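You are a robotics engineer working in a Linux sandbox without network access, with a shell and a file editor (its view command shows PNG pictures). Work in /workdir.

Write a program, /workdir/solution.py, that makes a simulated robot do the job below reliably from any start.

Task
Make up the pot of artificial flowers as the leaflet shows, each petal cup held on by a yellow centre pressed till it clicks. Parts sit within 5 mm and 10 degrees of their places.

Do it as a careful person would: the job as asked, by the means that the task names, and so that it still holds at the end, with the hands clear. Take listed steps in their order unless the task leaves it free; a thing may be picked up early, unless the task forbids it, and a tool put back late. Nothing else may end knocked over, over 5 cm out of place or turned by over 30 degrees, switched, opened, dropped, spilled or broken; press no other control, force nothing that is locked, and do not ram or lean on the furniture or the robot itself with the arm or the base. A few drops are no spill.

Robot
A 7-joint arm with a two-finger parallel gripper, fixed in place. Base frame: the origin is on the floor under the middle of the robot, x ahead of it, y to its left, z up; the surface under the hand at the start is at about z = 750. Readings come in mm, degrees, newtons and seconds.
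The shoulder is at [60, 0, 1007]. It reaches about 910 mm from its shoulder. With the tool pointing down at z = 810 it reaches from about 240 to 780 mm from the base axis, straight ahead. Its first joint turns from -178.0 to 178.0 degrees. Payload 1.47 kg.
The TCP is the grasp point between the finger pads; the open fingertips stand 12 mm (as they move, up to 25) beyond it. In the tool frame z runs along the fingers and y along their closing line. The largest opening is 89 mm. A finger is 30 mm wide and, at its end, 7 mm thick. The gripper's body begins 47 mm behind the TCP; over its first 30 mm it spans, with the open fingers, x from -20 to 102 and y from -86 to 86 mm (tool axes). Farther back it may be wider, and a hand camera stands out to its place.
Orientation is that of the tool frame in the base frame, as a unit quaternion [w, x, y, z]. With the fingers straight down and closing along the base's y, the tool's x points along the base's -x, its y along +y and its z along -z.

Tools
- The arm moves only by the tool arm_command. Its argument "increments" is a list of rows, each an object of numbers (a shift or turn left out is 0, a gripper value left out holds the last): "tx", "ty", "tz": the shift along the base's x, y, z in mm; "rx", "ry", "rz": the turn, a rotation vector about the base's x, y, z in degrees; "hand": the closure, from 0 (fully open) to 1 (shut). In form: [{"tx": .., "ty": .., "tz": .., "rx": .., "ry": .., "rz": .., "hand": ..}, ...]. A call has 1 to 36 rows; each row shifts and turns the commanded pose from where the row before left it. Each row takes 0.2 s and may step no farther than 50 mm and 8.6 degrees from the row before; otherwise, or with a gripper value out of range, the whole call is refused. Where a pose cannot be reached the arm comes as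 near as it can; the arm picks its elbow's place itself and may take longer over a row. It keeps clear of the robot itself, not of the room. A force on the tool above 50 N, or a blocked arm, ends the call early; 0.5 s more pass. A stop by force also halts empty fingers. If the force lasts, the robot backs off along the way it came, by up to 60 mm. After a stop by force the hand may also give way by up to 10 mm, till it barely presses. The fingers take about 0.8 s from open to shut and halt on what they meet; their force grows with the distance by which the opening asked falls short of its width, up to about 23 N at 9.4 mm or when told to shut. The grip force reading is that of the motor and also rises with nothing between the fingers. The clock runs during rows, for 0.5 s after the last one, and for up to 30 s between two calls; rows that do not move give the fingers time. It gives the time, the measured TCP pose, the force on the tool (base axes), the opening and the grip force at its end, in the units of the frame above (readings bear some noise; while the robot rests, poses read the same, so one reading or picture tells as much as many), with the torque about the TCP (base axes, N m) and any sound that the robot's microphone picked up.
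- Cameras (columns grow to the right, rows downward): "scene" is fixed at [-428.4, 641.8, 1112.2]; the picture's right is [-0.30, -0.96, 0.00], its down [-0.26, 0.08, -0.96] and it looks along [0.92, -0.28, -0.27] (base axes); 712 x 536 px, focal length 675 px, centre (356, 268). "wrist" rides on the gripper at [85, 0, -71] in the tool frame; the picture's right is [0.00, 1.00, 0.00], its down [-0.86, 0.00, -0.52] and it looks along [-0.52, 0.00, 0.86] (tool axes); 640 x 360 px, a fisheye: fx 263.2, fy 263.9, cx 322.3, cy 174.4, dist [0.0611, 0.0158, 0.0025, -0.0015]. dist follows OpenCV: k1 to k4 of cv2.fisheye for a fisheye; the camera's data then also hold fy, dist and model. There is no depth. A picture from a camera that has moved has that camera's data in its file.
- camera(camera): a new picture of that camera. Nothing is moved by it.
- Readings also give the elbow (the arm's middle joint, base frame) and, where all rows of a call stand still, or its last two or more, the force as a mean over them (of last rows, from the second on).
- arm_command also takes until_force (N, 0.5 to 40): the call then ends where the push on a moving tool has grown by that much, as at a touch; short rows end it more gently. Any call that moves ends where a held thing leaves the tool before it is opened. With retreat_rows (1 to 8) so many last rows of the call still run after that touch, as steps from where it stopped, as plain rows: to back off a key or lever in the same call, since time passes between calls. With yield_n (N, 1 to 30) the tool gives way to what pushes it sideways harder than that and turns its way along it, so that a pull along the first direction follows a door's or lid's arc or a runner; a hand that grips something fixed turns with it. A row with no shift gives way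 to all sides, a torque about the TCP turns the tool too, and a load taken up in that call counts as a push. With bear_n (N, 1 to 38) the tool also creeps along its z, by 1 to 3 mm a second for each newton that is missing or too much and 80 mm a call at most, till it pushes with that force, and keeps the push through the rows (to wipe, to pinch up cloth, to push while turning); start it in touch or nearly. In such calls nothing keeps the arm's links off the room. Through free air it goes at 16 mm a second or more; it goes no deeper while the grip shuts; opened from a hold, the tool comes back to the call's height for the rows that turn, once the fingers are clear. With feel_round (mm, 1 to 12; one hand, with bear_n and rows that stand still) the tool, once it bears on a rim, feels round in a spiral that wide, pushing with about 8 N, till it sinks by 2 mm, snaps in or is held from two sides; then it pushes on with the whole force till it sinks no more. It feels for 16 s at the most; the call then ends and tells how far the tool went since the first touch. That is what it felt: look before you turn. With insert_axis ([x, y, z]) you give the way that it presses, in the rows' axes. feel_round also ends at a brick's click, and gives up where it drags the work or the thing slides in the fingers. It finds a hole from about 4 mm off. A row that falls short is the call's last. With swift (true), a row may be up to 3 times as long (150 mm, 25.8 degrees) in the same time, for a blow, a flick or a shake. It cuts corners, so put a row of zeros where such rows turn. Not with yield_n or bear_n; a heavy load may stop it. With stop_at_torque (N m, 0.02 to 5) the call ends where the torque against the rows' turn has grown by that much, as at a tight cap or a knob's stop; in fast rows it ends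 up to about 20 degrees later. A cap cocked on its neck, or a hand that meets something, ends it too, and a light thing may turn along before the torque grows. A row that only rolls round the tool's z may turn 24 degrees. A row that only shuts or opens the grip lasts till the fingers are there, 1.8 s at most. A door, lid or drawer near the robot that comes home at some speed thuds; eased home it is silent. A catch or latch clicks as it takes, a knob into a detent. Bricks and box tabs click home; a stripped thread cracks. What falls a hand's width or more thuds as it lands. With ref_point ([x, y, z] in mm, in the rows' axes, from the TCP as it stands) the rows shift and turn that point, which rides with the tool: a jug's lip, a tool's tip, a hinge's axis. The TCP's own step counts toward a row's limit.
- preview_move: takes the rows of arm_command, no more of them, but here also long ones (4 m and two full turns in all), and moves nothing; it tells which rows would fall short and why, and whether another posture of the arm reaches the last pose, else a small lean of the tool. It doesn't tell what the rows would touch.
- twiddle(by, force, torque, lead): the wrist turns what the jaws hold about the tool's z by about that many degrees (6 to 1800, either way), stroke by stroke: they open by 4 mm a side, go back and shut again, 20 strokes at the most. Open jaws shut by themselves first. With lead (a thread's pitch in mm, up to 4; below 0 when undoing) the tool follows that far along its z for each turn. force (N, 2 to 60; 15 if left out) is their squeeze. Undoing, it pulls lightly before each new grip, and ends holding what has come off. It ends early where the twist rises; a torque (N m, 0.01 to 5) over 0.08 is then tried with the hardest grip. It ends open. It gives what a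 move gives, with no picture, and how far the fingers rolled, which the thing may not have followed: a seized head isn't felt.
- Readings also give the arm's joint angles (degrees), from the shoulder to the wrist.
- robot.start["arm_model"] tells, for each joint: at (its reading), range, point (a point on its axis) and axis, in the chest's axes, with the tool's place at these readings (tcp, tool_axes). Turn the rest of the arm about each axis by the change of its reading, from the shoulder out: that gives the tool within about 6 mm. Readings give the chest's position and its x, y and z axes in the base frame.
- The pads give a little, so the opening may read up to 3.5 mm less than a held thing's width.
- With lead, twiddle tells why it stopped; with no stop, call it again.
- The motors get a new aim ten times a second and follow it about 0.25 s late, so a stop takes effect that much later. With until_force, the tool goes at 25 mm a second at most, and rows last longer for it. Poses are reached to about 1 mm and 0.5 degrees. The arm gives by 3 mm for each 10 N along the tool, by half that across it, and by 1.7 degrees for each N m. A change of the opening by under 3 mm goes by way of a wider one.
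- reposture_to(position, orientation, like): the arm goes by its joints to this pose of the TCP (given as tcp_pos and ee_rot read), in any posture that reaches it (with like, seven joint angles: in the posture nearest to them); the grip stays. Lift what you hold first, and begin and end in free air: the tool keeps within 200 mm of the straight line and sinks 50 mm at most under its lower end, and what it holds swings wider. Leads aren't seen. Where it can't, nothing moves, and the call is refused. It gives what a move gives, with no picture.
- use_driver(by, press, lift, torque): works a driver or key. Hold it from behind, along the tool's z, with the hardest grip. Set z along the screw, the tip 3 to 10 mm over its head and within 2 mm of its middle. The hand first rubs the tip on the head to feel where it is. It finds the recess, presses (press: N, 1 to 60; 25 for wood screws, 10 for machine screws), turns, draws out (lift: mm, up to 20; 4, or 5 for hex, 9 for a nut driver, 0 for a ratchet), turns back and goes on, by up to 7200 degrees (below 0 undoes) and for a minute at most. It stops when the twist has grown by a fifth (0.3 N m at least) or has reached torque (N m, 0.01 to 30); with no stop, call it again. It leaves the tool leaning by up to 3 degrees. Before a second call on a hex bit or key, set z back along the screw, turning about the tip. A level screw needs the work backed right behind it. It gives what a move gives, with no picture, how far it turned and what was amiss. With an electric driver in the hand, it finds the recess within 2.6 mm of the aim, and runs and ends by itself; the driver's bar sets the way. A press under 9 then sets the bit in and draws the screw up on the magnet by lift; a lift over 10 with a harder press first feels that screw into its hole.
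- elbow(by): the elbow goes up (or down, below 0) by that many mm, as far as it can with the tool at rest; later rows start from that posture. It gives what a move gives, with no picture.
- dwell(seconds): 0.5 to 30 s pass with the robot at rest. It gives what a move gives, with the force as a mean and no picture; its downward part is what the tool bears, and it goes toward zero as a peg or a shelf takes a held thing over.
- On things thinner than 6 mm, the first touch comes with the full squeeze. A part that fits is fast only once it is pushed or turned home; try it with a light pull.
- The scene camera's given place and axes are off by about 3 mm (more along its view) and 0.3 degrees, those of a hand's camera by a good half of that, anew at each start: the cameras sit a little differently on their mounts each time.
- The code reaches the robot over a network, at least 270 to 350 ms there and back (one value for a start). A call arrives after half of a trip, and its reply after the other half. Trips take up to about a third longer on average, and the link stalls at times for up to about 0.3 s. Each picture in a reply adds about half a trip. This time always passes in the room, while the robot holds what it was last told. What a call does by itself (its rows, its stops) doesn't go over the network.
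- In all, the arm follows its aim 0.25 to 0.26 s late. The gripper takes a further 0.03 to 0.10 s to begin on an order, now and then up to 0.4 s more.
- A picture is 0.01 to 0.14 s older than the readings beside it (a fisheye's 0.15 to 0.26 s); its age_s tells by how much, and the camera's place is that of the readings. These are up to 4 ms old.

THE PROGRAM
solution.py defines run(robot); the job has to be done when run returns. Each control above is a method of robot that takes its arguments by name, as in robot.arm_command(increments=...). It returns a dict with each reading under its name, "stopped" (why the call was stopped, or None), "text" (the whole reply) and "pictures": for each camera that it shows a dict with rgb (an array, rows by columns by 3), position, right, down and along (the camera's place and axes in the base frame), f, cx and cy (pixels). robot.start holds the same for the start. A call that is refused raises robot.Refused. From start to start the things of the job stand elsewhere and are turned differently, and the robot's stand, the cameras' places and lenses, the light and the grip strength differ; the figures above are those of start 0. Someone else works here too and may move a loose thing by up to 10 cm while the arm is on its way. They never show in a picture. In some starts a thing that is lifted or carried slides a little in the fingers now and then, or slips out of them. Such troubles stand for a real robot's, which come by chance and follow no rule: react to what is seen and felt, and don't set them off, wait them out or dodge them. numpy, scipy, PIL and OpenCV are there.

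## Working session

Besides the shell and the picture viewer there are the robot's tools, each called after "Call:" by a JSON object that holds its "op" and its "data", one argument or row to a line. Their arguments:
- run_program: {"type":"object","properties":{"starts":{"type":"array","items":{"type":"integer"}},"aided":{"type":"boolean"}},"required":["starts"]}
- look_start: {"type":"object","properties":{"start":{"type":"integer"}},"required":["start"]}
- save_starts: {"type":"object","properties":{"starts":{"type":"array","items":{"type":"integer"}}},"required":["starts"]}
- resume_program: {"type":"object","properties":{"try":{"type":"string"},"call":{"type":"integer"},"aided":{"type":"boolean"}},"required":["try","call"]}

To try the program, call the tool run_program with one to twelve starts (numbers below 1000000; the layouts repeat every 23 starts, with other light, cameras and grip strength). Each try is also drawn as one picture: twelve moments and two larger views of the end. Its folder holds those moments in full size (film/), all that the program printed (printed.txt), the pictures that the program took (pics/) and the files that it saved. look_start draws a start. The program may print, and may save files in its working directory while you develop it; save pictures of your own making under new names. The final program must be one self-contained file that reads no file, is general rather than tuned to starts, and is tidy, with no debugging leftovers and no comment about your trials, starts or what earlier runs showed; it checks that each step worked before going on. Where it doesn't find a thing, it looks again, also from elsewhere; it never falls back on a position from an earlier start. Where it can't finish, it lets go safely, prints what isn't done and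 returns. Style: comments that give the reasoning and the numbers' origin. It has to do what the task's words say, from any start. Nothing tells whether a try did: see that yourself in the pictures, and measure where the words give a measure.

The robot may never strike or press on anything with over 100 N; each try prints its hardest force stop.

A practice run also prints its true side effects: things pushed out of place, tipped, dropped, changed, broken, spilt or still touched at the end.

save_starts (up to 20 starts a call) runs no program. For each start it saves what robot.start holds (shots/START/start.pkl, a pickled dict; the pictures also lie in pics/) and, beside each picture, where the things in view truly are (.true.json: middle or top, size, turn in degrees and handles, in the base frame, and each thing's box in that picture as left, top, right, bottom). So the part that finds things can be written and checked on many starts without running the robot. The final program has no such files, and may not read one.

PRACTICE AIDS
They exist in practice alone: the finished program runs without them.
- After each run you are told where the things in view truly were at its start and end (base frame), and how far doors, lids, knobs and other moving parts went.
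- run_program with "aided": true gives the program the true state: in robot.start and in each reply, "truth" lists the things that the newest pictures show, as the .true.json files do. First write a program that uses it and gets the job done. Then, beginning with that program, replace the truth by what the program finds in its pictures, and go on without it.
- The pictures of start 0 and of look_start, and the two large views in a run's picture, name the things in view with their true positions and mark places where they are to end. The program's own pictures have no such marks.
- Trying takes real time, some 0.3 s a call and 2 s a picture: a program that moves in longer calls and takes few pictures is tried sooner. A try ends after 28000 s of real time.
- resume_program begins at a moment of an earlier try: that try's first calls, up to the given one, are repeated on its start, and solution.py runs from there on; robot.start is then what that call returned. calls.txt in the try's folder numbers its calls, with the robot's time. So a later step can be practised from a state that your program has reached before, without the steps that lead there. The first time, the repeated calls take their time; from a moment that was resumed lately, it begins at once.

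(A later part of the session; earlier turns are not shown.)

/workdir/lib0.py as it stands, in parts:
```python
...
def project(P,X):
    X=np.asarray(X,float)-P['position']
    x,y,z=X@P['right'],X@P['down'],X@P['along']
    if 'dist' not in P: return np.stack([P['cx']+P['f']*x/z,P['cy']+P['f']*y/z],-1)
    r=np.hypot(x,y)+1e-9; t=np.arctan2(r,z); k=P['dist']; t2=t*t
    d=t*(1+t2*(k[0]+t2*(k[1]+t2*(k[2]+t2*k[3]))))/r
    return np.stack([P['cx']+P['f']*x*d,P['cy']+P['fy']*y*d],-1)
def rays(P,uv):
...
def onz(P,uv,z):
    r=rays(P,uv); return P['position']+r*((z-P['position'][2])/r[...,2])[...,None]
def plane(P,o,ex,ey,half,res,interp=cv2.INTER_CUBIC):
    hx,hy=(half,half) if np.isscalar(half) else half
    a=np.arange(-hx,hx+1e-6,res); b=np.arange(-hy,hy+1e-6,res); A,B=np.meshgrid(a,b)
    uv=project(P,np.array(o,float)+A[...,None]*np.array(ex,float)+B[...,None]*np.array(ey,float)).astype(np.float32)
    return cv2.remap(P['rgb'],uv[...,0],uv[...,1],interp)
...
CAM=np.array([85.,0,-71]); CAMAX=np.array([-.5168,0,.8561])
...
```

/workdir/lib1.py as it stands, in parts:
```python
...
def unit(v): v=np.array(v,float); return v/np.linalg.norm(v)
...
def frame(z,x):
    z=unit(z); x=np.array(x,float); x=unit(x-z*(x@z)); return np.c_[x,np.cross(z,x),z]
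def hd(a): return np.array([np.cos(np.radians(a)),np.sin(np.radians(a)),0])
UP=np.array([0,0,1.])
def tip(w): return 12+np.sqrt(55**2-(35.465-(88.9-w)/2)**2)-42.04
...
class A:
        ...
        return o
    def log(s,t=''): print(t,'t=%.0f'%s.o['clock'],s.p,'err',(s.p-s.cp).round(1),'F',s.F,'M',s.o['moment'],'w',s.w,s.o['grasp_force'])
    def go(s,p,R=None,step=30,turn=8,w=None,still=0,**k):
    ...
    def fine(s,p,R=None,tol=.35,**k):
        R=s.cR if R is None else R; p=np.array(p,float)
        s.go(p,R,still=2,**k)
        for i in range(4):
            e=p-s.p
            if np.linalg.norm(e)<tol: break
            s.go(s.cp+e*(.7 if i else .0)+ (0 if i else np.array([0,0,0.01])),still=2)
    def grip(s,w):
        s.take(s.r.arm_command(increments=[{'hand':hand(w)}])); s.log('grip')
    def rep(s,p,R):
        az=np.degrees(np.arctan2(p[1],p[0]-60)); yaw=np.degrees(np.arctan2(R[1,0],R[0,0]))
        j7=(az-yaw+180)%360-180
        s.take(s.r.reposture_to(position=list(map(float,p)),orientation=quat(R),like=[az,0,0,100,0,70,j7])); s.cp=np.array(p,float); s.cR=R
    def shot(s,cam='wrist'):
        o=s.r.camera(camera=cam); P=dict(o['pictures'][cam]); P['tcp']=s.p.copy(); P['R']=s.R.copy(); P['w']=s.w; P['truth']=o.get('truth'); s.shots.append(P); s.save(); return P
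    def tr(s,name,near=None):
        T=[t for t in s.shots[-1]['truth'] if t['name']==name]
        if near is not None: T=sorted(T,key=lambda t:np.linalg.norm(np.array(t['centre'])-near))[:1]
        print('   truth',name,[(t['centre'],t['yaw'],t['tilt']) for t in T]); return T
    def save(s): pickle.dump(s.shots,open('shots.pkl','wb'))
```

```bash
cd /workdir; cat > solution.py <<'E'
import sys; sys.path.insert(0,'/workdir')
from lib1 import *
def run(robot):
    a=A(robot)
    P=np.array([457.7,110,929.6]); s=unit([-np.sin(np.radians(19)),.015,np.cos(np.radians(19))])
    for yaw in (140,60,-60):
        R=frame(-UP,hd(yaw)); a.go(P+[0,0,55],R,w=70,still=3); a.shot()
    R=frame(-UP,hd(0))
    a.go([396,30,980],R); a.go([396,30,840],still=3); a.shot(); a.fine([396,30,765+tip(48)]); a.shot()
    a.grip(0); a.go([396,30,860],still=2); a.shot(); a.log('cup up'); a.tr('petal cup',a.p); 
    a.go([396,30,1000]); R=frame(-s,hd(0)); a.go(P+s*70,R,still=3); a.shot(); a.shot('scene')
    off=765+tip(48)-758
    a.fine(P+s*(off+3)); a.shot()
    for d in range(0,22,2):
        a.go(P+s*(off-d),still=3); print(d,'depth %.1f'%(off-(a.p-P)@s),(a.R.T@a.o['mean force']).round(1),a.o['moment'],a.w)
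        if np.linalg.norm(a.F)>4: break
    a.shot(); a.tr('petal cup',a.p); a.tr('flower stem',a.p)
    a.grip(62); a.go(a.p+s*40,still=3); a.shot(); a.tr('petal cup',a.p); a.tr('flower stem',a.p)
    for yaw in (60,-60):
        R=frame(-UP,hd(yaw)); a.go(P+[0,0,55],R,still=3); a.shot()
E
```

```text
(no output)
```

Call:
{"op": "resume_program", "data": {
  "try": "runs/009_start7",
  "call": 70,
  "aided": true
}}

```text
start 7: the program ran to its end; ended at 178 s after 43 calls; force stops 0; side effects: none; picture: runs/010_start7/film.png
truly, at the start (base frame, mm): square pot middle [508.0, 107.0, 791.0], turned -90.0 degrees; stem block middle [336.0, 138.0, 775.0], turned 46.0 degrees; flower stem middle [584.0, 227.0, 825.0], turned -90.0 degrees; petal cup middle [478.0, 1.0, 770.0], turned -2.0 degrees; flower stem middle [584.0, 282.0, 825.0], turned -90.0 degrees; petal cup middle [475.0, -83.0, 770.0], turned 158.0 degrees; flower stem middle [584.0, 337.0, 825.0], turned -90.0 degrees; petal cup middle [396.0, 30.0, 770.0], turned -108.0 degrees; flower stem middle [584.0, 392.0, 825.0], turned -90.0 degrees; petal cup middle [337.0, -120.0, 770.0], turned -47.0 degrees; leaf sprig middle [666.0, -36.0, 768.0], turned 102.0 degrees; leaf sprig middle [520.0, 445.0, 768.0], turned 148.0 degrees; leaf sprig middle [447.0, 307.0, 773.0], turned -8.0 degrees; leaf sprig middle [369.0, 279.0, 776.0], turned -165.0 degrees; bud spike middle [568.0, -53.0, 848.0], turned -90.0 degrees; flower centre middle [593.0, -142.0, 770.0], turned 75.0 degrees
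truly, at the end (base frame, mm): square pot middle [509.0, 107.0, 791.0], turned -90.0 degrees; stem block middle [509.0, 108.0, 819.0], turned 0.0 degrees; flower stem middle [478.0, 109.0, 870.0], turned -100.0 degrees; petal cup middle [478.0, 1.0, 770.0], turned -2.0 degrees; flower stem middle [584.0, 282.0, 825.0], turned -90.0 degrees; petal cup middle [475.0, -83.0, 770.0], turned 158.0 degrees; flower stem middle [584.0, 337.0, 825.0], turned -90.0 degrees; petal cup middle [457.0, 110.0, 927.0], turned -107.0 degrees; flower stem middle [584.0, 392.0, 825.0], turned -90.0 degrees; petal cup middle [337.0, -120.0, 770.0], turned -47.0 degrees; leaf sprig middle [666.0, -36.0, 768.0], turned 102.0 degrees; leaf sprig middle [520.0, 445.0, 768.0], turned 148.0 degrees; leaf sprig middle [447.0, 307.0, 773.0], turned -8.0 degrees; leaf sprig middle [369.0, 279.0, 776.0], turned -164.0 degrees; bud spike middle [568.0, -53.0, 848.0], turned -90.0 degrees; flower centre middle [507.0, -142.0, 770.0], turned 14.0 degrees
   >> ['taken']
grip t=131 [395.8  29.7 787.7] err [-0.2 -0.3 -0.2] F [0.8 0.9 0.3] M [0.0, 0.0, -0.02] w 47.8 27.6
cup up t=133 [396.   29.6 859.4] err [ 0.  -0.4 -0.6] F [ 0.8 -0.4  0.4] M [0.0, 0.01, 0.02] w 47.8 28.1
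   truth petal cup [([396.0, 30.0, 843.0], -107.0, 2)]
0 depth -0.3 [ 0.1  0.1 -0. ] [0.0, -0.02, 0.02] 47.8
2 depth 2.3 [ 0.1  0.3 -0.2] [0.0, 0.01, -0.05] 47.8
4 depth 4.6 [ 0.1 -0.1  0.1] [0.0, 0.0, 0.0] 47.8
6 depth 6.2 [ 0.1 -0.1  0.3] [0.01, 0.03, 0.02] 47.8
8 depth 8.1 [0.  0.1 0.1] [-0.01, 0.01, -0.01] 47.8
10 depth 10.3 [ 0.  -0.  -0.1] [-0.01, 0.03, 0.04] 47.8
12 depth 12.8 [-0.2  0.1  0.3] [-0.01, -0.01, 0.03] 47.8
14 depth 14.3 [-0.2  0.  -0.4] [0.03, -0.01, 0.0] 47.8
16 depth 14.8 [-0.1  0.2 -3. ] [0.0, 0.03, -0.01] 47.8
18 depth 15.0 [-0.1  0.1 -4.9] [-0.05, -0.02, -0.02] 47.8
   truth petal cup [([460.0, 112.0, 928.0], -106.0, 19)]
   truth flower stem [([479.0, 110.0, 870.0], -99.0, 18)]
grip t=167 [454.1 111.8 944.1] err [0.3 1.6 3.3] F [-0.3 -0.1  0.1] M [0.01, 0.02, 0.02] w 62.5 0.1
   truth petal cup [([457.0, 110.0, 927.0], -107.0, 19)]
   truth flower stem [([478.0, 109.0, 870.0], -100.0, 19)]
```

```bash
cd /workdir; cat > solution.py <<'E'
import sys; sys.path.insert(0,'/workdir')
from lib1 import *
def run(robot):
    a=A(robot)
    P=np.array([457.0,110,929.6]); s=unit([-np.sin(np.radians(19)),.015,np.cos(np.radians(19))])
    R=frame(-UP,hd(0)); c=np.array([507,-142,783.])
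    a.go(c+[0,0,200],R,w=30); a.go(c+[0,0,60],still=3); a.shot(); a.tr('flower centre'); a.fine(c+[0,0,25-10]); a.shot()
    a.grip(0); a.go(c+[0,0,80],still=2); a.shot(); a.log('up'); a.tr('flower centre',a.p); 
    a.go(c+[0,0,230]); R=frame(-s,hd(0)); a.go(P+s*80,R,still=3); a.shot(); a.shot('scene')
    off=40
    a.fine(P+s*(off+3)); a.shot()
    for d in range(0,30,2):
        a.go(P+s*(off-d),still=3); print(d,'depth %.1f'%(off-(a.p-P)@s),(a.R.T@a.o['mean force']).round(1),a.o['moment'],a.w)
        if np.linalg.norm(a.F)>25 or 'click' in a.o['text']: break
    a.shot(); a.tr('petal cup',a.p); a.tr('flower stem',a.p); a.tr('flower centre',a.p); a.tr('square pot')
    a.go(a.p); a.grip(20); a.go(a.p+s*40,still=3); a.shot(); a.tr('petal cup',a.p); a.tr('flower stem',a.p); a.tr('flower centre',a.p)
E
python3 -c "
from lib0 import *
S=pickle.load(open('runs/010_start7/shots.pkl','rb')); S8=pickle.load(open('runs/008_start7/shots.pkl','rb')); S9=pickle.load(open('runs/009_start7/shots.pkl','rb'))
c=lambda s:cv2.resize(s['rgb'][60:360,172:472],None,fx=1.5,fy=1.5,interpolation=cv2.INTER_CUBIC)
save('v/a.png',np.vstack([np.hstack([c(S8[1]),c(S8[2]),c(S8[7]),c(S9[0])]),np.hstack([c(S[0]),c(S[5]),c(S[8]),c(S[10])])]))
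"
```

```text
(no output)
```

Call:
{"op": "resume_program", "data": {
  "try": "runs/010_start7",
  "call": 113,
  "aided": true
}}

```text
start 7: the program ran to its end; ended at 242 s after 42 calls; force stops 0; side effects: posy cup2 is still touched; picture: runs/011_start7/film.png
truly, at the start (base frame, mm): square pot middle [508.0, 107.0, 791.0], turned -90.0 degrees; stem block middle [336.0, 138.0, 775.0], turned 46.0 degrees; flower stem middle [584.0, 227.0, 825.0], turned -90.0 degrees; petal cup middle [478.0, 1.0, 770.0], turned -2.0 degrees; flower stem middle [584.0, 282.0, 825.0], turned -90.0 degrees; petal cup middle [475.0, -83.0, 770.0], turned 158.0 degrees; flower stem middle [584.0, 337.0, 825.0], turned -90.0 degrees; petal cup middle [396.0, 30.0, 770.0], turned -108.0 degrees; flower stem middle [584.0, 392.0, 825.0], turned -90.0 degrees; petal cup middle [337.0, -120.0, 770.0], turned -47.0 degrees; leaf sprig middle [666.0, -36.0, 768.0], turned 102.0 degrees; leaf sprig middle [520.0, 445.0, 768.0], turned 148.0 degrees; leaf sprig middle [447.0, 307.0, 773.0], turned -8.0 degrees; leaf sprig middle [369.0, 279.0, 776.0], turned -165.0 degrees; bud spike middle [568.0, -53.0, 848.0], turned -90.0 degrees; flower centre middle [593.0, -142.0, 770.0], turned 75.0 degrees
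truly, at the end (base frame, mm): square pot middle [510.0, 107.0, 791.0], turned -90.0 degrees; stem block middle [510.0, 108.0, 819.0], turned 0.0 degrees; flower stem middle [466.0, 112.0, 907.0], turned -102.0 degrees; petal cup middle [479.0, 1.0, 770.0], turned -2.0 degrees; flower stem middle [584.0, 282.0, 825.0], turned -90.0 degrees; petal cup middle [475.0, -83.0, 770.0], turned 158.0 degrees; flower stem middle [584.0, 337.0, 825.0], turned -90.0 degrees; petal cup middle [451.0, 114.0, 967.0], turned -106.0 degrees; flower stem middle [584.0, 392.0, 825.0], turned -90.0 degrees; petal cup middle [337.0, -120.0, 770.0], turned -47.0 degrees; leaf sprig middle [666.0, -36.0, 768.0], turned 102.0 degrees; leaf sprig middle [520.0, 445.0, 768.0], turned 149.0 degrees; leaf sprig middle [447.0, 307.0, 773.0], turned -8.0 degrees; leaf sprig middle [369.0, 279.0, 776.0], turned -164.0 degrees; bud spike middle [568.0, -53.0, 848.0], turned -90.0 degrees; flower centre middle [593.0, -142.0, 770.0], turned 75.0 degrees
   >> ['taken']
   truth flower centre [([593.0, -142.0, 770.0], 75.0, 0)]
grip t=194 [ 507.9 -141.9  798.5] err [ 1.4  0.2 -0.8] F [ 1.2 -0.4 -0.3] M [0.01, -0.04, -0.04] w 12.3 27.6
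up t=196 [ 507.6 -141.7  862. ] err [ 0.6  0.3 -1. ] F [ 0.2 -0.4 -0.2] M [0.0, 0.01, -0.04] w 12.3 28.2
   truth flower centre [([593.0, -142.0, 770.0], 75.0, 0)]
0 depth 1.0 [ 0.2 -0.1  0.1] [0.0, 0.0, 0.0] 12.3
2 depth 3.1 [ 0.   0.2 -0.1] [-0.01, -0.02, 0.01] 12.3
4 depth 5.2 [ 0.2 -0.2 -0.1] [-0.02, -0.02, -0.02] 12.3
6 depth 7.2 [-0.4  0.3  0. ] [-0.03, 0.03, -0.01] 12.3
   >> ['heard: snap']
8 depth 8.7 [ 0.1  0.2 -1.3] [-0.06, -0.01, -0.05] 12.3
10 depth 9.0 [ 0.1 -0.1 -3.5] [-0.01, -0.03, 0.0] 12.3
12 depth 9.3 [-0.1  0.3 -7.6] [-0.02, 0.01, -0.02] 12.3
14 depth 9.6 [ -0.3   0.6 -10.6] [-0.07, 0.03, -0.03] 12.3
16 depth 9.9 [ -0.3   0.6 -14.5] [-0.06, 0.07, 0.01] 12.3
18 depth 10.1 [ -0.2   0.1 -16.9] [-0.04, 0.02, 0.02] 12.3
20 depth 9.9 [  0.3  -0.2 -20.1] [0.02, 0.04, -0.01] 12.3
22 depth 10.5 [  0.2   0.  -22.6] [-0.03, 0.0, -0.01] 12.3
24 depth 11.7 [  0.5  -0.  -24.3] [-0.01, -0.04, 0.02] 12.3
26 depth 13.4 [  0.7   0.4 -23.4] [0.01, 0.01, 0.02] 12.3
28 depth 15.3 [  0.8   0.3 -24.2] [-0.06, -0.02, 0.01] 12.3
   truth petal cup [([464.0, 112.0, 928.0], -106.0, 15)]
   truth flower stem [([482.0, 110.0, 869.0], -102.0, 17)]
   truth flower centre [([593.0, -142.0, 770.0], 75.0, 0)]
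   truth square pot [([510.0, 107.0, 791.0], -90.0, 0)]
grip t=240 [455.9 113.3 956.1] err [0.3 0.6 0.9] F [-0.5  0.2 -1. ] M [0.02, 0.02, 0.0] w 20.2 0.1
   truth petal cup [([451.0, 114.0, 967.0], -106.0, 15)]
   truth flower stem [([466.0, 112.0, 907.0], -102.0, 14)]
   truth flower centre [([593.0, -142.0, 770.0], 75.0, 0)]
```

View /workdir/v/a.png

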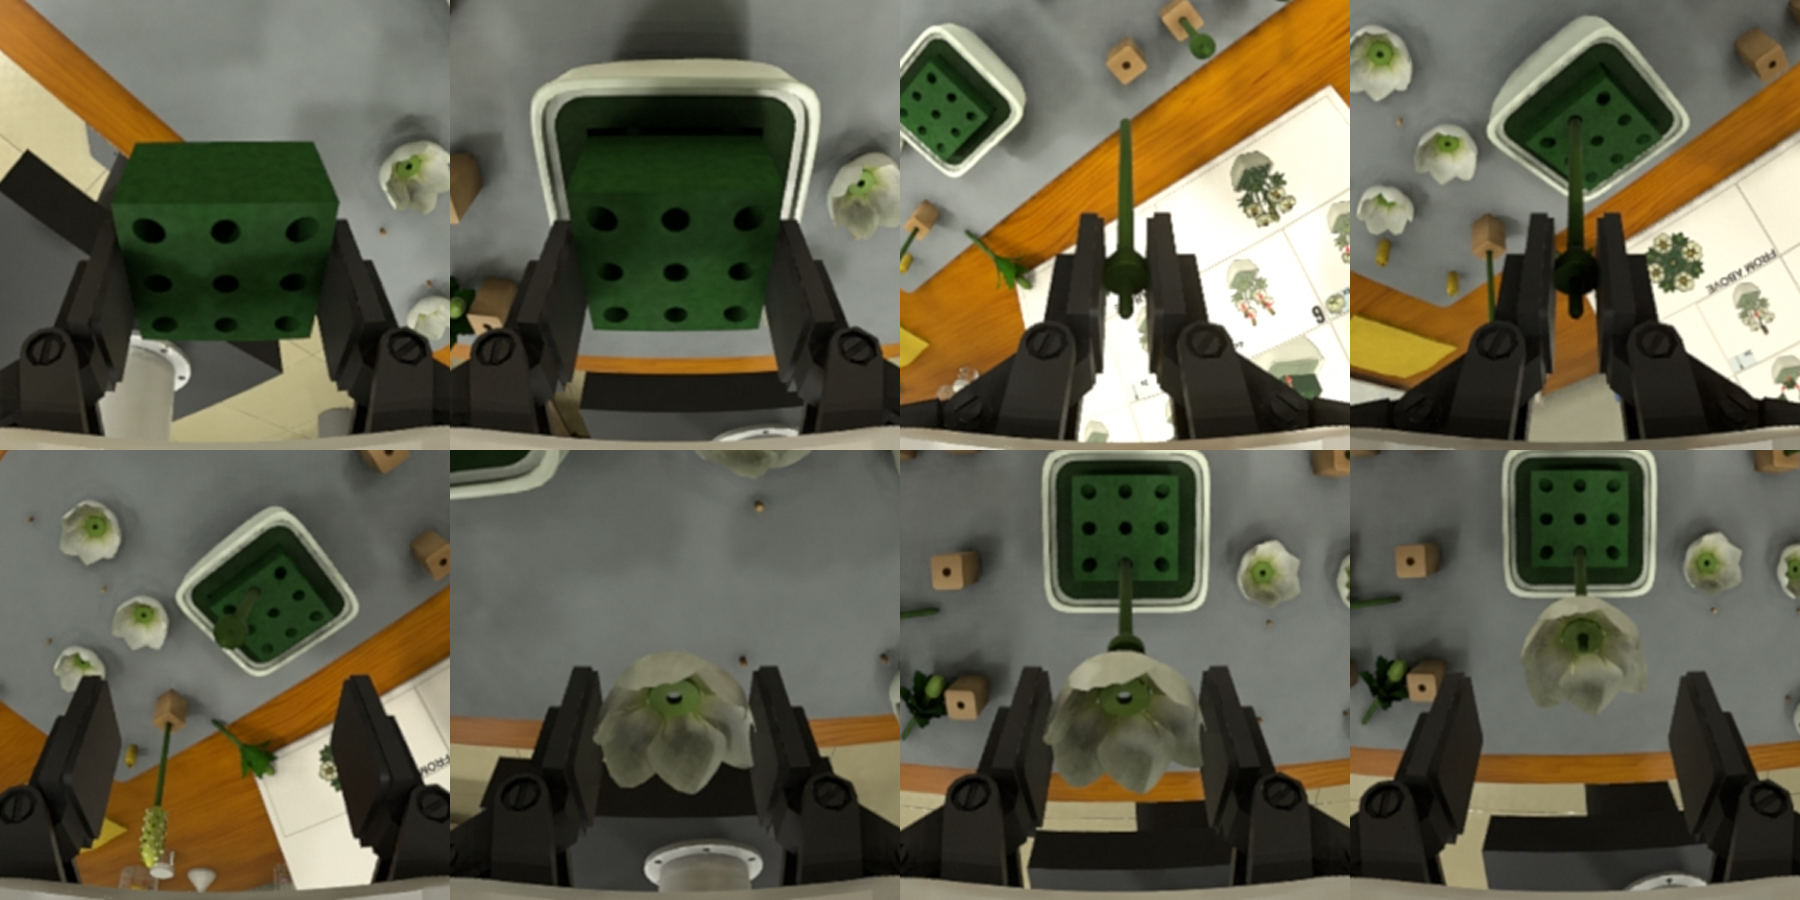

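```bash
cd /workdir; cat > t1.py <<'E'
from lib1 import *
S=pickle.load(open('runs/004_start7/shots.pkl','rb'))
def tri(Ps,uvs):
    A=np.zeros((3,3));b=np.zeros(3)
    for P,uv in zip(Ps,uvs):
        r=rays(P,uv);M=np.eye(3)-np.outer(r,r);A+=M;b+=M@P['position']
    return np.linalg.solve(A,b)
def back(P,o,px): return project(P,np.array(o)+np.array([-(px[1]-250)*.28,-(px[0]-250)*.28,0]))
for P,o,foot,top in ((S[24],[447,307,773],(921-501,245),(553-501,260)),):
    f=onz(P,back(P,o,foot),760); t=onz(P,back(P,o,top),786); print(f,t,np.linalg.norm(t-f),unit(t-f),(f+t)/2)
E
python3 t1.py
cat > solution.py <<'E'
import sys; sys.path.insert(0,'/workdir')
from lib1 import *
def run(robot):
    a=A(robot)
    c=np.array([447,307,773.]); s=unit([-.035,.97,.245]); n=unit(-UP+s*s[2]); b=np.radians(45)
    z=-s*np.cos(b)+n*np.sin(b); R=frame(z,-s)
    bud=c+s*42; 
    G=bud-R@[-3,0,25-7]
    a.go([508,107,1000]); a.go([450,340,1000],frame(-UP,hd(-90)),w=26); a.go(G-z*60,R,still=3); a.shot(); a.fine(G); a.shot(); a.log('at')
    a.grip(0); a.shot(); a.tr('leaf sprig',c); a.go(G+[0,0,60],step=10,still=3); a.shot(); a.tr('leaf sprig',c); a.go(G+[0,0,200],still=3); a.shot(); a.shot('scene'); a.tr('leaf sprig',a.p)
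    sl=R.T@s; fl=R.T@(c-s*52.5-G); print(sl,fl)
    T=np.array([508,107,836.]); o=hd(135); s2=o*.5+UP*.866; H=T+o*28.3
    R2=frame(-s2,-o)@frame(-sl,[1,0,0]).T
    a.go(H+s2*50-R2@fl,R2,still=3); a.shot(); a.tr('leaf sprig',a.p);  a.fine(H+s2*4-R2@fl); a.shot(); a.shot('scene')
    for d in range(0,36,2):
        a.go(H-s2*d-R2@fl,still=3); print(d,'depth %.1f'%((H-a.p-R2@fl)@s2),(frame(-s2,-o).T@a.o['mean force']).round(1),a.o['moment'],a.w)
        if np.linalg.norm(a.F)>6: break
    a.shot(); a.tr('leaf sprig',a.p); a.go(a.p); a.grip(22); a.go(a.p-R2[:,2]*40,still=3); a.shot(); a.tr('leaf sprig',a.p); a.shot('scene')
E
grep -n "" runs/008_start7/calls.txt | sed -n 20,26p
```

```text
[450.53037859 256.44512666 760.        ] [442.41174108 357.77927427 786.        ] 104.931033279396 [-0.07737118  0.96572143  0.2477818 ] [446.47105983 307.11220047 773.        ]
20:20 32.5 s camera
21:21 34.0 s arm_command
22:22 35.3 s arm_command
23:23 35.7 s camera
24:24 37.3 s arm_command
25:25 41.9 s arm_command
26:26 43.7 s arm_command
```

Call:
{"op": "resume_program", "data": {
  "try": "runs/008_start7",
  "call": 24,
  "aided": true
}}

```text
start 7: the program ran to its end; ended at 112 s after 50 calls; force stops 0; side effects: none; picture: runs/012_start7/film.png
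truly, at the start (base frame, mm): square pot middle [508.0, 107.0, 791.0], turned -90.0 degrees; stem block middle [336.0, 138.0, 775.0], turned 46.0 degrees; flower stem middle [584.0, 227.0, 825.0], turned -90.0 degrees; petal cup middle [478.0, 1.0, 770.0], turned -2.0 degrees; flower stem middle [584.0, 282.0, 825.0], turned -90.0 degrees; petal cup middle [475.0, -83.0, 770.0], turned 158.0 degrees; flower stem middle [584.0, 337.0, 825.0], turned -90.0 degrees; petal cup middle [396.0, 30.0, 770.0], turned -108.0 degrees; flower stem middle [584.0, 392.0, 825.0], turned -90.0 degrees; petal cup middle [337.0, -120.0, 770.0], turned -47.0 degrees; leaf sprig middle [666.0, -36.0, 768.0], turned 102.0 degrees; leaf sprig middle [520.0, 445.0, 768.0], turned 148.0 degrees; leaf sprig middle [447.0, 307.0, 773.0], turned -8.0 degrees; leaf sprig middle [369.0, 279.0, 776.0], turned -165.0 degrees; bud spike middle [568.0, -53.0, 848.0], turned -90.0 degrees; flower centre middle [593.0, -142.0, 770.0], turned 75.0 degrees
truly, at the end (base frame, mm): square pot middle [508.0, 107.0, 791.0], turned -90.0 degrees; stem block middle [509.0, 107.0, 819.0], turned 0.0 degrees; flower stem middle [584.0, 227.0, 825.0], turned -90.0 degrees; petal cup middle [478.0, 1.0, 770.0], turned -2.0 degrees; flower stem middle [584.0, 282.0, 825.0], turned -90.0 degrees; petal cup middle [475.0, -83.0, 770.0], turned 158.0 degrees; flower stem middle [584.0, 337.0, 825.0], turned -90.0 degrees; petal cup middle [396.0, 30.0, 770.0], turned -108.0 degrees; flower stem middle [584.0, 392.0, 825.0], turned -90.0 degrees; petal cup middle [337.0, -120.0, 770.0], turned -47.0 degrees; leaf sprig middle [666.0, -36.0, 768.0], turned 102.0 degrees; leaf sprig middle [520.0, 445.0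, 768.0], turned 148.0 degrees; leaf sprig middle [481.0, 135.0, 856.0], turned 4.0 degrees; leaf sprig middle [369.0, 279.0, 776.0], turned -165.0 degrees; bud spike middle [568.0, -53.0, 848.0], turned -90.0 degrees; flower centre middle [507.0, -142.0, 770.0], turned 14.0 degrees
at t=53 [446.1 354.2 801.6] err [3.8 0.3 3.9] F [3.5 2.4 5.6] M [-0.1, -0.08, 0.11] w 26.1 1.0
grip t=55 [443.8 355.3 801. ] err [1.5 1.4 3.3] F [1.3 1.8 5.9] M [-0.03, 0.06, -0.02] w 12.0 28.0
   truth leaf sprig [([444.0, 307.0, 773.0], -13.0, 77)]
   truth leaf sprig [([448.0, 306.0, 832.0], -12.0, 77)]
   truth leaf sprig [([447.0, 306.0, 972.0], -12.0, 77)]
[-7.07106781e-01  7.89598436e-18 -7.07106781e-01] [ 6.38215908e+01 -1.17641367e-14  8.48215908e+01]
   truth leaf sprig [([452.0, 163.0, 924.0], 4.0, 31)]
0 depth -0.2 [ 0.1 -0.   0.1] [0.0, -0.02, 0.02] 11.7
2 depth 1.3 [ 0.3  0.1 -0. ] [0.0, 0.01, -0.05] 11.7
4 depth 3.7 [-0.1 -0.2  0. ] [0.0, 0.0, 0.0] 11.7
6 depth 5.4 [ 0.1 -0.2 -0.2] [0.06, -0.02, -0.01] 11.7
8 depth 6.8 [-0.2 -0.1  0.2] [0.03, -0.01, -0.01] 11.7
10 depth 9.4 [-0.2 -0.8  0. ] [0.04, 0.0, 0.03] 11.7
12 depth 11.3 [-0.  -0.1  0.2] [-0.01, -0.02, -0.03] 11.7
14 depth 13.6 [-0.4 -0.2 -0. ] [0.0, -0.01, 0.01] 11.7
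16 depth 15.7 [ 0.1 -0.2  0.1] [0.03, -0.03, 0.0] 11.7
18 depth 17.6 [-0.3 -0.1 -0.4] [0.0, 0.04, 0.0] 11.7
20 depth 20.0 [-0.1 -0.   0.1] [-0.03, -0.02, -0.01] 11.7
22 depth 21.8 [-0.1  0.1 -0.1] [0.01, -0.01, 0.0] 11.7
24 depth 23.6 [-0.5 -0.4 -0.2] [0.06, 0.0, -0.01] 11.7
26 depth 25.8 [-0.2 -0.6 -0.3] [0.1, -0.03, 0.02] 11.7
28 depth 27.8 [-0.6 -0.6 -0.1] [0.12, 0.01, 0.04] 11.7
30 depth 29.2 [ 0.1  0.3 -1. ] [0.0, 0.0, -0.03] 11.7
32 depth 29.5 [ 0.3  0.4 -4.6] [0.02, 0.04, 0.0] 11.7
34 depth 30.0 [ 0.7  1.2 -6.6] [-0.14, 0.17, -0.06] 11.7
   truth leaf sprig [([482.0, 135.0, 855.0], 4.0, 31)]
grip t=109 [473.9 145.4 910.5] err [1.1 0.5 1.3] F [0.1 0.2 1. ] M [0.04, -0.01, 0.0] w 22.4 0.0
   truth leaf sprig [([481.0, 135.0, 856.0], 4.0, 31)]
```

```bash
cd /workdir; cat > solution.py <<'E'
import sys; sys.path.insert(0,'/workdir')
from lib1 import *
def run(robot):
    a=A(robot); C=robot.start['pictures']['scene']
    p=C['position']+C['along']*400+C['down']*10
    print(p); d=unit(p-C['position']); az=np.degrees(np.arctan2(d[1],d[0]))
    a.rep(p,frame(-UP,hd(az+180)))
    for w in (88.9,50,26,12):
        a.go(p,w=w,still=5); a.shot('scene')
    a.go(p,frame(-UP,hd(az+90)),still=3); a.shot('scene'); a.go(p,w=88.9,still=5); a.shot('scene')
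E
sed -i 's/^def log(/def log(/' lib1.py
```

```text
(no output)
```

Call:
{"op": "run_program", "data": {
  "starts": [2]
}}

```text
start 2: the program ran to its end; ended at 22 s after 13 calls; force stops 0; side effects: none; picture: runs/013_start2/film.png
truly, at the start (base frame, mm): square pot middle [502.0, -9.0, 791.0], turned -89.0 degrees; stem block middle [367.0, -11.0, 775.0], turned -89.0 degrees; flower stem middle [575.0, 112.0, 825.0], turned -89.0 degrees; petal cup middle [433.0, -125.0, 770.0], turned -89.0 degrees; flower stem middle [574.0, 167.0, 825.0], turned -89.0 degrees; petal cup middle [435.0, -210.0, 770.0], turned -89.0 degrees; flower stem middle [573.0, 222.0, 825.0], turned -89.0 degrees; petal cup middle [289.0, -82.0, 766.0], turned 14.0 degrees; flower stem middle [572.0, 277.0, 825.0], turned -89.0 degrees; petal cup middle [333.0, -178.0, 770.0], turned 153.0 degrees; leaf sprig middle [420.0, 78.0, 773.0], turned 52.0 degrees; leaf sprig middle [568.0, -55.0, 773.0], turned -26.0 degrees; leaf sprig middle [506.0, 322.0, 768.0], turned 140.0 degrees; leaf sprig middle [389.0, 234.0, 773.0], turned 53.0 degrees; bud spike middle [564.0, -168.0, 848.0], turned -89.0 degrees; flower centre middle [639.0, -274.0, 762.0], turned -8.0 degrees
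truly, at the end (base frame, mm): square pot middle [502.0, -9.0, 791.0], turned -89.0 degrees; stem block middle [367.0, -11.0, 775.0], turned -89.0 degrees; flower stem middle [575.0, 112.0, 825.0], turned -89.0 degrees; petal cup middle [433.0, -125.0, 770.0], turned -89.0 degrees; flower stem middle [574.0, 167.0, 825.0], turned -89.0 degrees; petal cup middle [435.0, -210.0, 770.0], turned -89.0 degrees; flower stem middle [573.0, 222.0, 825.0], turned -89.0 degrees; petal cup middle [289.0, -82.0, 766.0], turned 14.0 degrees; flower stem middle [572.0, 277.0, 825.0], turned -89.0 degrees; petal cup middle [333.0, -178.0, 770.0], turned 153.0 degrees; leaf sprig middle [420.0, 78.0, 773.0], turned 52.0 degrees; leaf sprig middle [568.0, -55.0, 773.0], turned -26.0 degrees; leaf sprig middle [506.0, 322.0, 768.0], turned 140.0 degrees; leaf sprig middle [389.0, 234.0, 773.0], turned 53.0 degrees; bud spike middle [564.0, -168.0, 848.0], turned -89.0 degrees; flower centre middle [467.0, -324.0, 770.0], turned -59.0 degrees
[ 250.789  423.352 1021.942]
```

```bash
cd /workdir; cat > t1.py <<'E'
from lib1 import *
import glob
S=pickle.load(open(sorted(glob.glob('runs/*_start2'))[-1]+'/shots.pkl','rb'))
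ims=[]
for k,s in enumerate(S):
    ex=s['R'][:,1] if k<4 else s['R'][:,0]
    o=s['tcp']-s['R'][:,2]*50+(ex*25 if k>=4 else 0)
    im=plane(s,o,ex,s['R'][:,2],(100,90),1/3.)
    im=(255*(im/255.)**.55).astype(np.uint8)
    for t in range(-100,101,20):
        x=int((t+100-(25 if k>=4 else 0))*3); cv2.line(im,(x,0),(x,600),(255,0,0) if t==0 else (0,120,255),1); cv2.putText(im,str(t),(x+2,12),0,.4,(255,0,0))
    for t in range(-140,41,20):
        y=(t+140)*3; cv2.line(im,(0,y),(600,y),(255,0,0) if t==0 else (0,120,255),1); cv2.putText(im,str(t),(2,y-2),0,.4,(255,0,0))
    ims.append(im)
save('v/a.png',np.vstack([np.hstack([ims[0],ims[1],ims[4]]),np.hstack([ims[2],ims[3],ims[5]])]))
E
python3 t1.py
```

```text
(no output)
```

View /workdir/v/a.png

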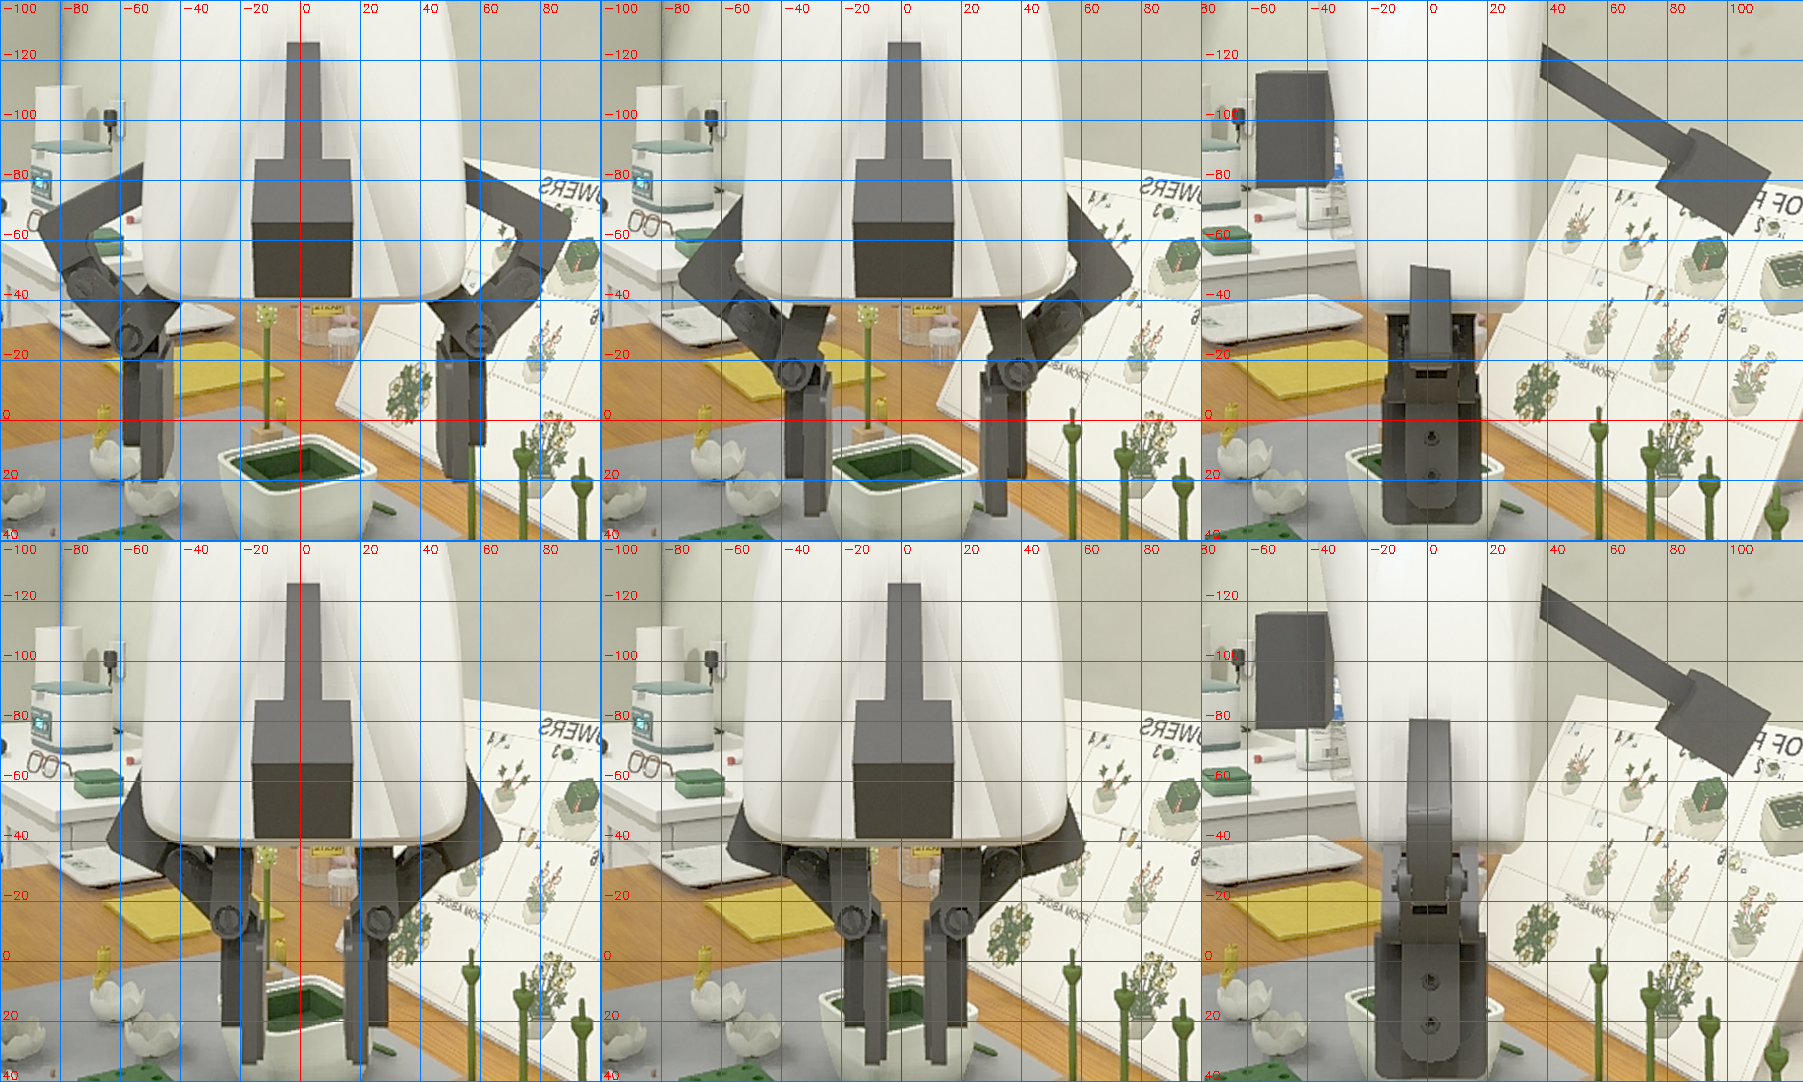

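```bash
cd /workdir; cat > solution.py <<'E'
import sys; sys.path.insert(0,'/workdir')
from lib1 import *
def run(robot):
    a=A(robot)
    T=robot.start['truth']
    T=T if isinstance(T,list) else sum(T.values(),[])
    def pose(c,h,yaw,tilt=15):
        R=frame(-UP*np.cos(np.radians(tilt))+hd(yaw)*np.sin(np.radians(tilt)),hd(yaw))
        return np.array([c[0],c[1],h])-R@CAM,R
    a.go([a.p[0],a.p[1],1120]); a.rep(*pose(hd(25)*480,1210,25)); robot.dwell(seconds=.5); P=a.shot()
    b=[t for t in P['truth']+T if t['name']=='bud spike'][0]
    yaw=b['yaw']+90; v=hd(yaw); u=hd(yaw+90); c=np.array(b['centre'])+u*156-v*104
    for du,dv in ((-300,-90),(-100,-90),(100,-90),(300,-90),(300,110),(100,110),(-100,110),(-300,110)):
        a.go(*pose(c+u*du+v*dv,1085,yaw),still=3); a.shot()
E
```

```text
(no output)
```

Call:
{"op": "run_program", "data": {
  "starts": [0,1],
  "aided": true
}}

```text
start 0: the program ran to its end; ended at 33 s after 20 calls; force stops 0; side effects: none; picture: runs/014_start0/film.png
truly, at the start (base frame, mm): square pot middle [413.0, 414.0, 791.0], turned -50.0 degrees; stem block middle [141.0, 590.0, 775.0], turned -91.0 degrees; flower stem middle [395.0, 579.0, 825.0], turned -45.0 degrees; petal cup middle [481.0, 322.0, 770.0], turned 14.0 degrees; flower stem middle [357.0, 618.0, 825.0], turned -45.0 degrees; petal cup middle [535.0, 223.0, 770.0], turned 122.0 degrees; flower stem middle [318.0, 658.0, 825.0], turned -45.0 degrees; petal cup middle [375.0, 267.0, 770.0], turned 100.0 degrees; flower stem middle [280.0, 697.0, 825.0], turned -45.0 degrees; petal cup middle [472.0, 162.0, 770.0], turned -99.0 degrees; leaf sprig middle [296.0, 510.0, 773.0], turned 169.0 degrees; leaf sprig middle [110.0,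 517.0, 771.0], turned -25.0 degrees; leaf sprig middle [235.0, 362.0, 770.0], turned -82.0 degrees; leaf sprig middle [226.0, 593.0, 774.0], turned 7.0 degrees; bud spike middle [581.0, 369.0, 848.0], turned -45.0 degrees; flower centre middle [622.0, 280.0, 770.0], turned -121.0 degrees
truly, at the end (base frame, mm): square pot middle [413.0, 414.0, 791.0], turned -50.0 degrees; stem block middle [141.0, 590.0, 775.0], turned -91.0 degrees; flower stem middle [395.0, 579.0, 825.0], turned -45.0 degrees; petal cup middle [481.0, 322.0, 770.0], turned 14.0 degrees; flower stem middle [357.0, 618.0, 825.0], turned -45.0 degrees; petal cup middle [535.0, 223.0, 770.0], turned 122.0 degrees; flower stem middle [318.0, 658.0, 825.0], turned -45.0 degrees; petal cup middle [375.0, 267.0, 770.0], turned 100.0 degrees; flower stem middle [280.0, 697.0, 825.0], turned -45.0 degrees; petal cup middle [472.0, 162.0, 770.0], turned -99.0 degrees; leaf sprig middle [296.0, 510.0, 773.0], turned 169.0 degrees; leaf sprig middle [110.0, 517.0, 771.0], turned -25.0 degrees; leaf sprig middle [235.0, 362.0, 770.0], turned -82.0 degrees; leaf sprig middle [226.0, 593.0, 774.0], turned 7.0 degrees; bud spike middle [581.0, 369.0, 848.0], turned -45.0 degrees; flower centre middle [622.0, 280.0, 770.0], turned -121.0 degrees

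start 1: the program ran to its end; ended at 36 s after 20 calls; force stops 0; side effects: none; picture: runs/014_start1/film.png
truly, at the start (base frame, mm): square pot middle [485.0, -19.0, 791.0], turned 118.0 degrees; stem block middle [331.0, -17.0, 775.0], turned -91.0 degrees; flower stem middle [543.0, 98.0, 825.0], turned -91.0 degrees; petal cup middle [416.0, -143.0, 770.0], turned -146.0 degrees; flower stem middle [544.0, 153.0, 825.0], turned -91.0 degrees; petal cup middle [444.0, -247.0, 770.0], turned 57.0 degrees; flower stem middle [545.0, 208.0, 825.0], turned -91.0 degrees; petal cup middle [272.0, -92.0, 770.0], turned 126.0 degrees; flower stem middle [546.0, 263.0, 825.0], turned -91.0 degrees; petal cup middle [325.0, -249.0, 770.0], turned 42.0 degrees; leaf sprig middle [286.0, 97.0, 770.0], turned 135.0 degrees; leaf sprig middle [518.0, 185.0, 789.0], turned 59.0 degrees; leaf sprig middle [398.0, 327.0, 768.0], turned -12.0 degrees; leaf sprig middle [258.0, 206.0, 768.0], turned 110.0 degrees; bud spike middle [522.0, -181.0, 848.0], turned -91.0 degrees; flower centre middle [518.0, -298.0, 770.0], turned -111.0 degrees
truly, at the end (base frame, mm): square pot middle [485.0, -19.0, 791.0], turned 118.0 degrees; stem block middle [331.0, -17.0, 775.0], turned -91.0 degrees; flower stem middle [543.0, 98.0, 825.0], turned -91.0 degrees; petal cup middle [416.0, -143.0, 770.0], turned -146.0 degrees; flower stem middle [544.0, 153.0, 825.0], turned -91.0 degrees; petal cup middle [444.0, -247.0, 770.0], turned 57.0 degrees; flower stem middle [545.0, 208.0, 825.0], turned -91.0 degrees; petal cup middle [272.0, -92.0, 770.0], turned 126.0 degrees; flower stem middle [546.0, 263.0, 825.0], turned -91.0 degrees; petal cup middle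 [325.0, -249.0, 770.0], turned 42.0 degrees; leaf sprig middle [286.0, 97.0, 770.0], turned 135.0 degrees; leaf sprig middle [518.0, 185.0, 789.0], turned 59.0 degrees; leaf sprig middle [398.0, 327.0, 768.0], turned -12.0 degrees; leaf sprig middle [258.0, 206.0, 768.0], turned 110.0 degrees; bud spike middle [522.0, -181.0, 848.0], turned -91.0 degrees; flower centre middle [518.0, -298.0, 770.0], turned -111.0 degrees
```

```bash
cd /workdir; ls runs; ls -la --time-style=full-iso runs/*_start0 runs/*_start1 | grep -E "solution|film.png"
```

```text
003_start7
004_start7
005_start7
006_start7
007_start7
008_start7
009_start7
010_start7
011_start7
012_start7
013_start2
014_start0
014_start1
-rw-r--r--  1 agent agent 1289145 1970-01-01 00:00:00.000000000 +0000 film.png
-rw-r--r--  1 agent agent     747 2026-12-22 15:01:21.591323129 +0000 solution.py
-rw-r--r--  1 agent agent 1264144 1970-01-01 00:00:00.000000000 +0000 film.png
-rw-r--r--  1 agent agent     747 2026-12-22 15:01:19.358801076 +0000 solution.py
```

```bash
cd /workdir; cat > t1.py <<'E'
from lib1 import *
S=pickle.load(open('runs/014_start0/shots.pkl','rb'))
save('v/a.png',np.vstack([np.hstack([S[0]['rgb'],S[1]['rgb']]),np.hstack([S[3]['rgb'],S[6]['rgb']])]))
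E
python3 t1.py
```

```text
(no output)
```

View /workdir/v/a.png

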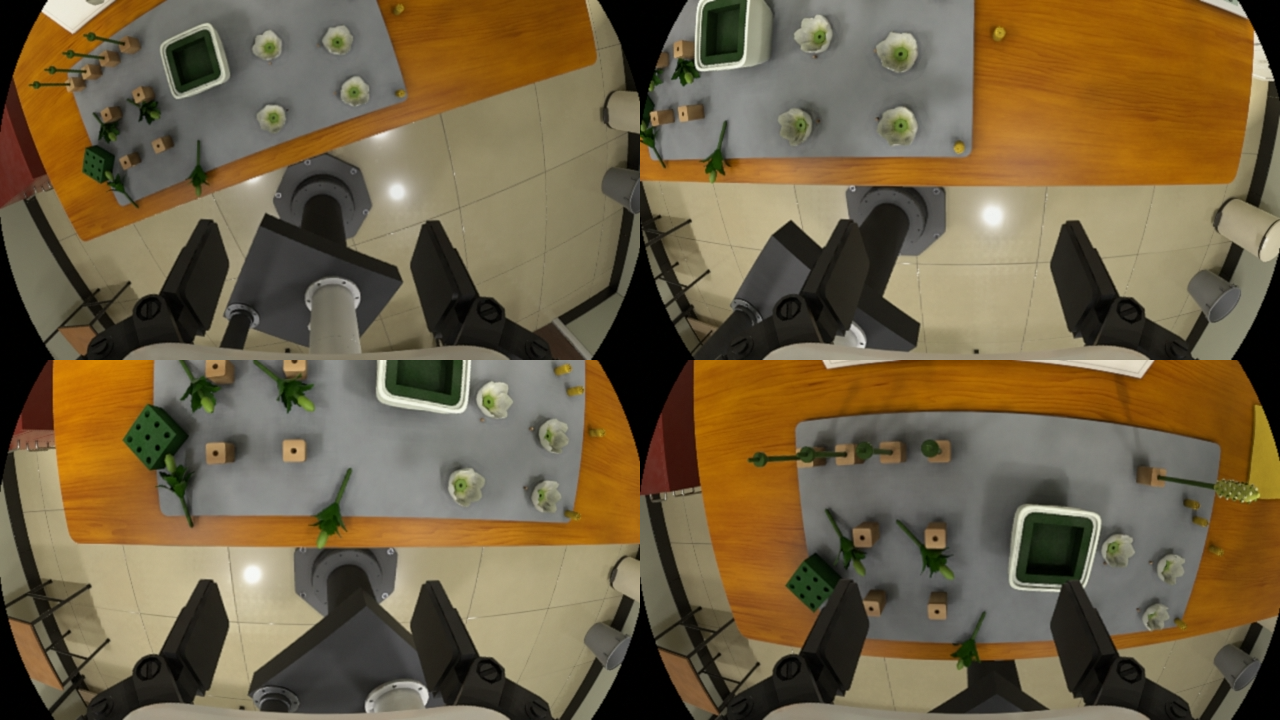

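```bash
cd /workdir; sed -i 's/tilt=15/tilt=24/; s/hd(25)\*480/hd(25)*560/; s/,-90)/,-50)/g; s/,110)/,140)/g' solution.py; grep -n "for du" solution.py
```

```text
13:    for du,dv in ((-300,-50),(-100,-50),(100,-50),(300,-50),(300,140),(100,140),(-100,140),(-300,140)):
```

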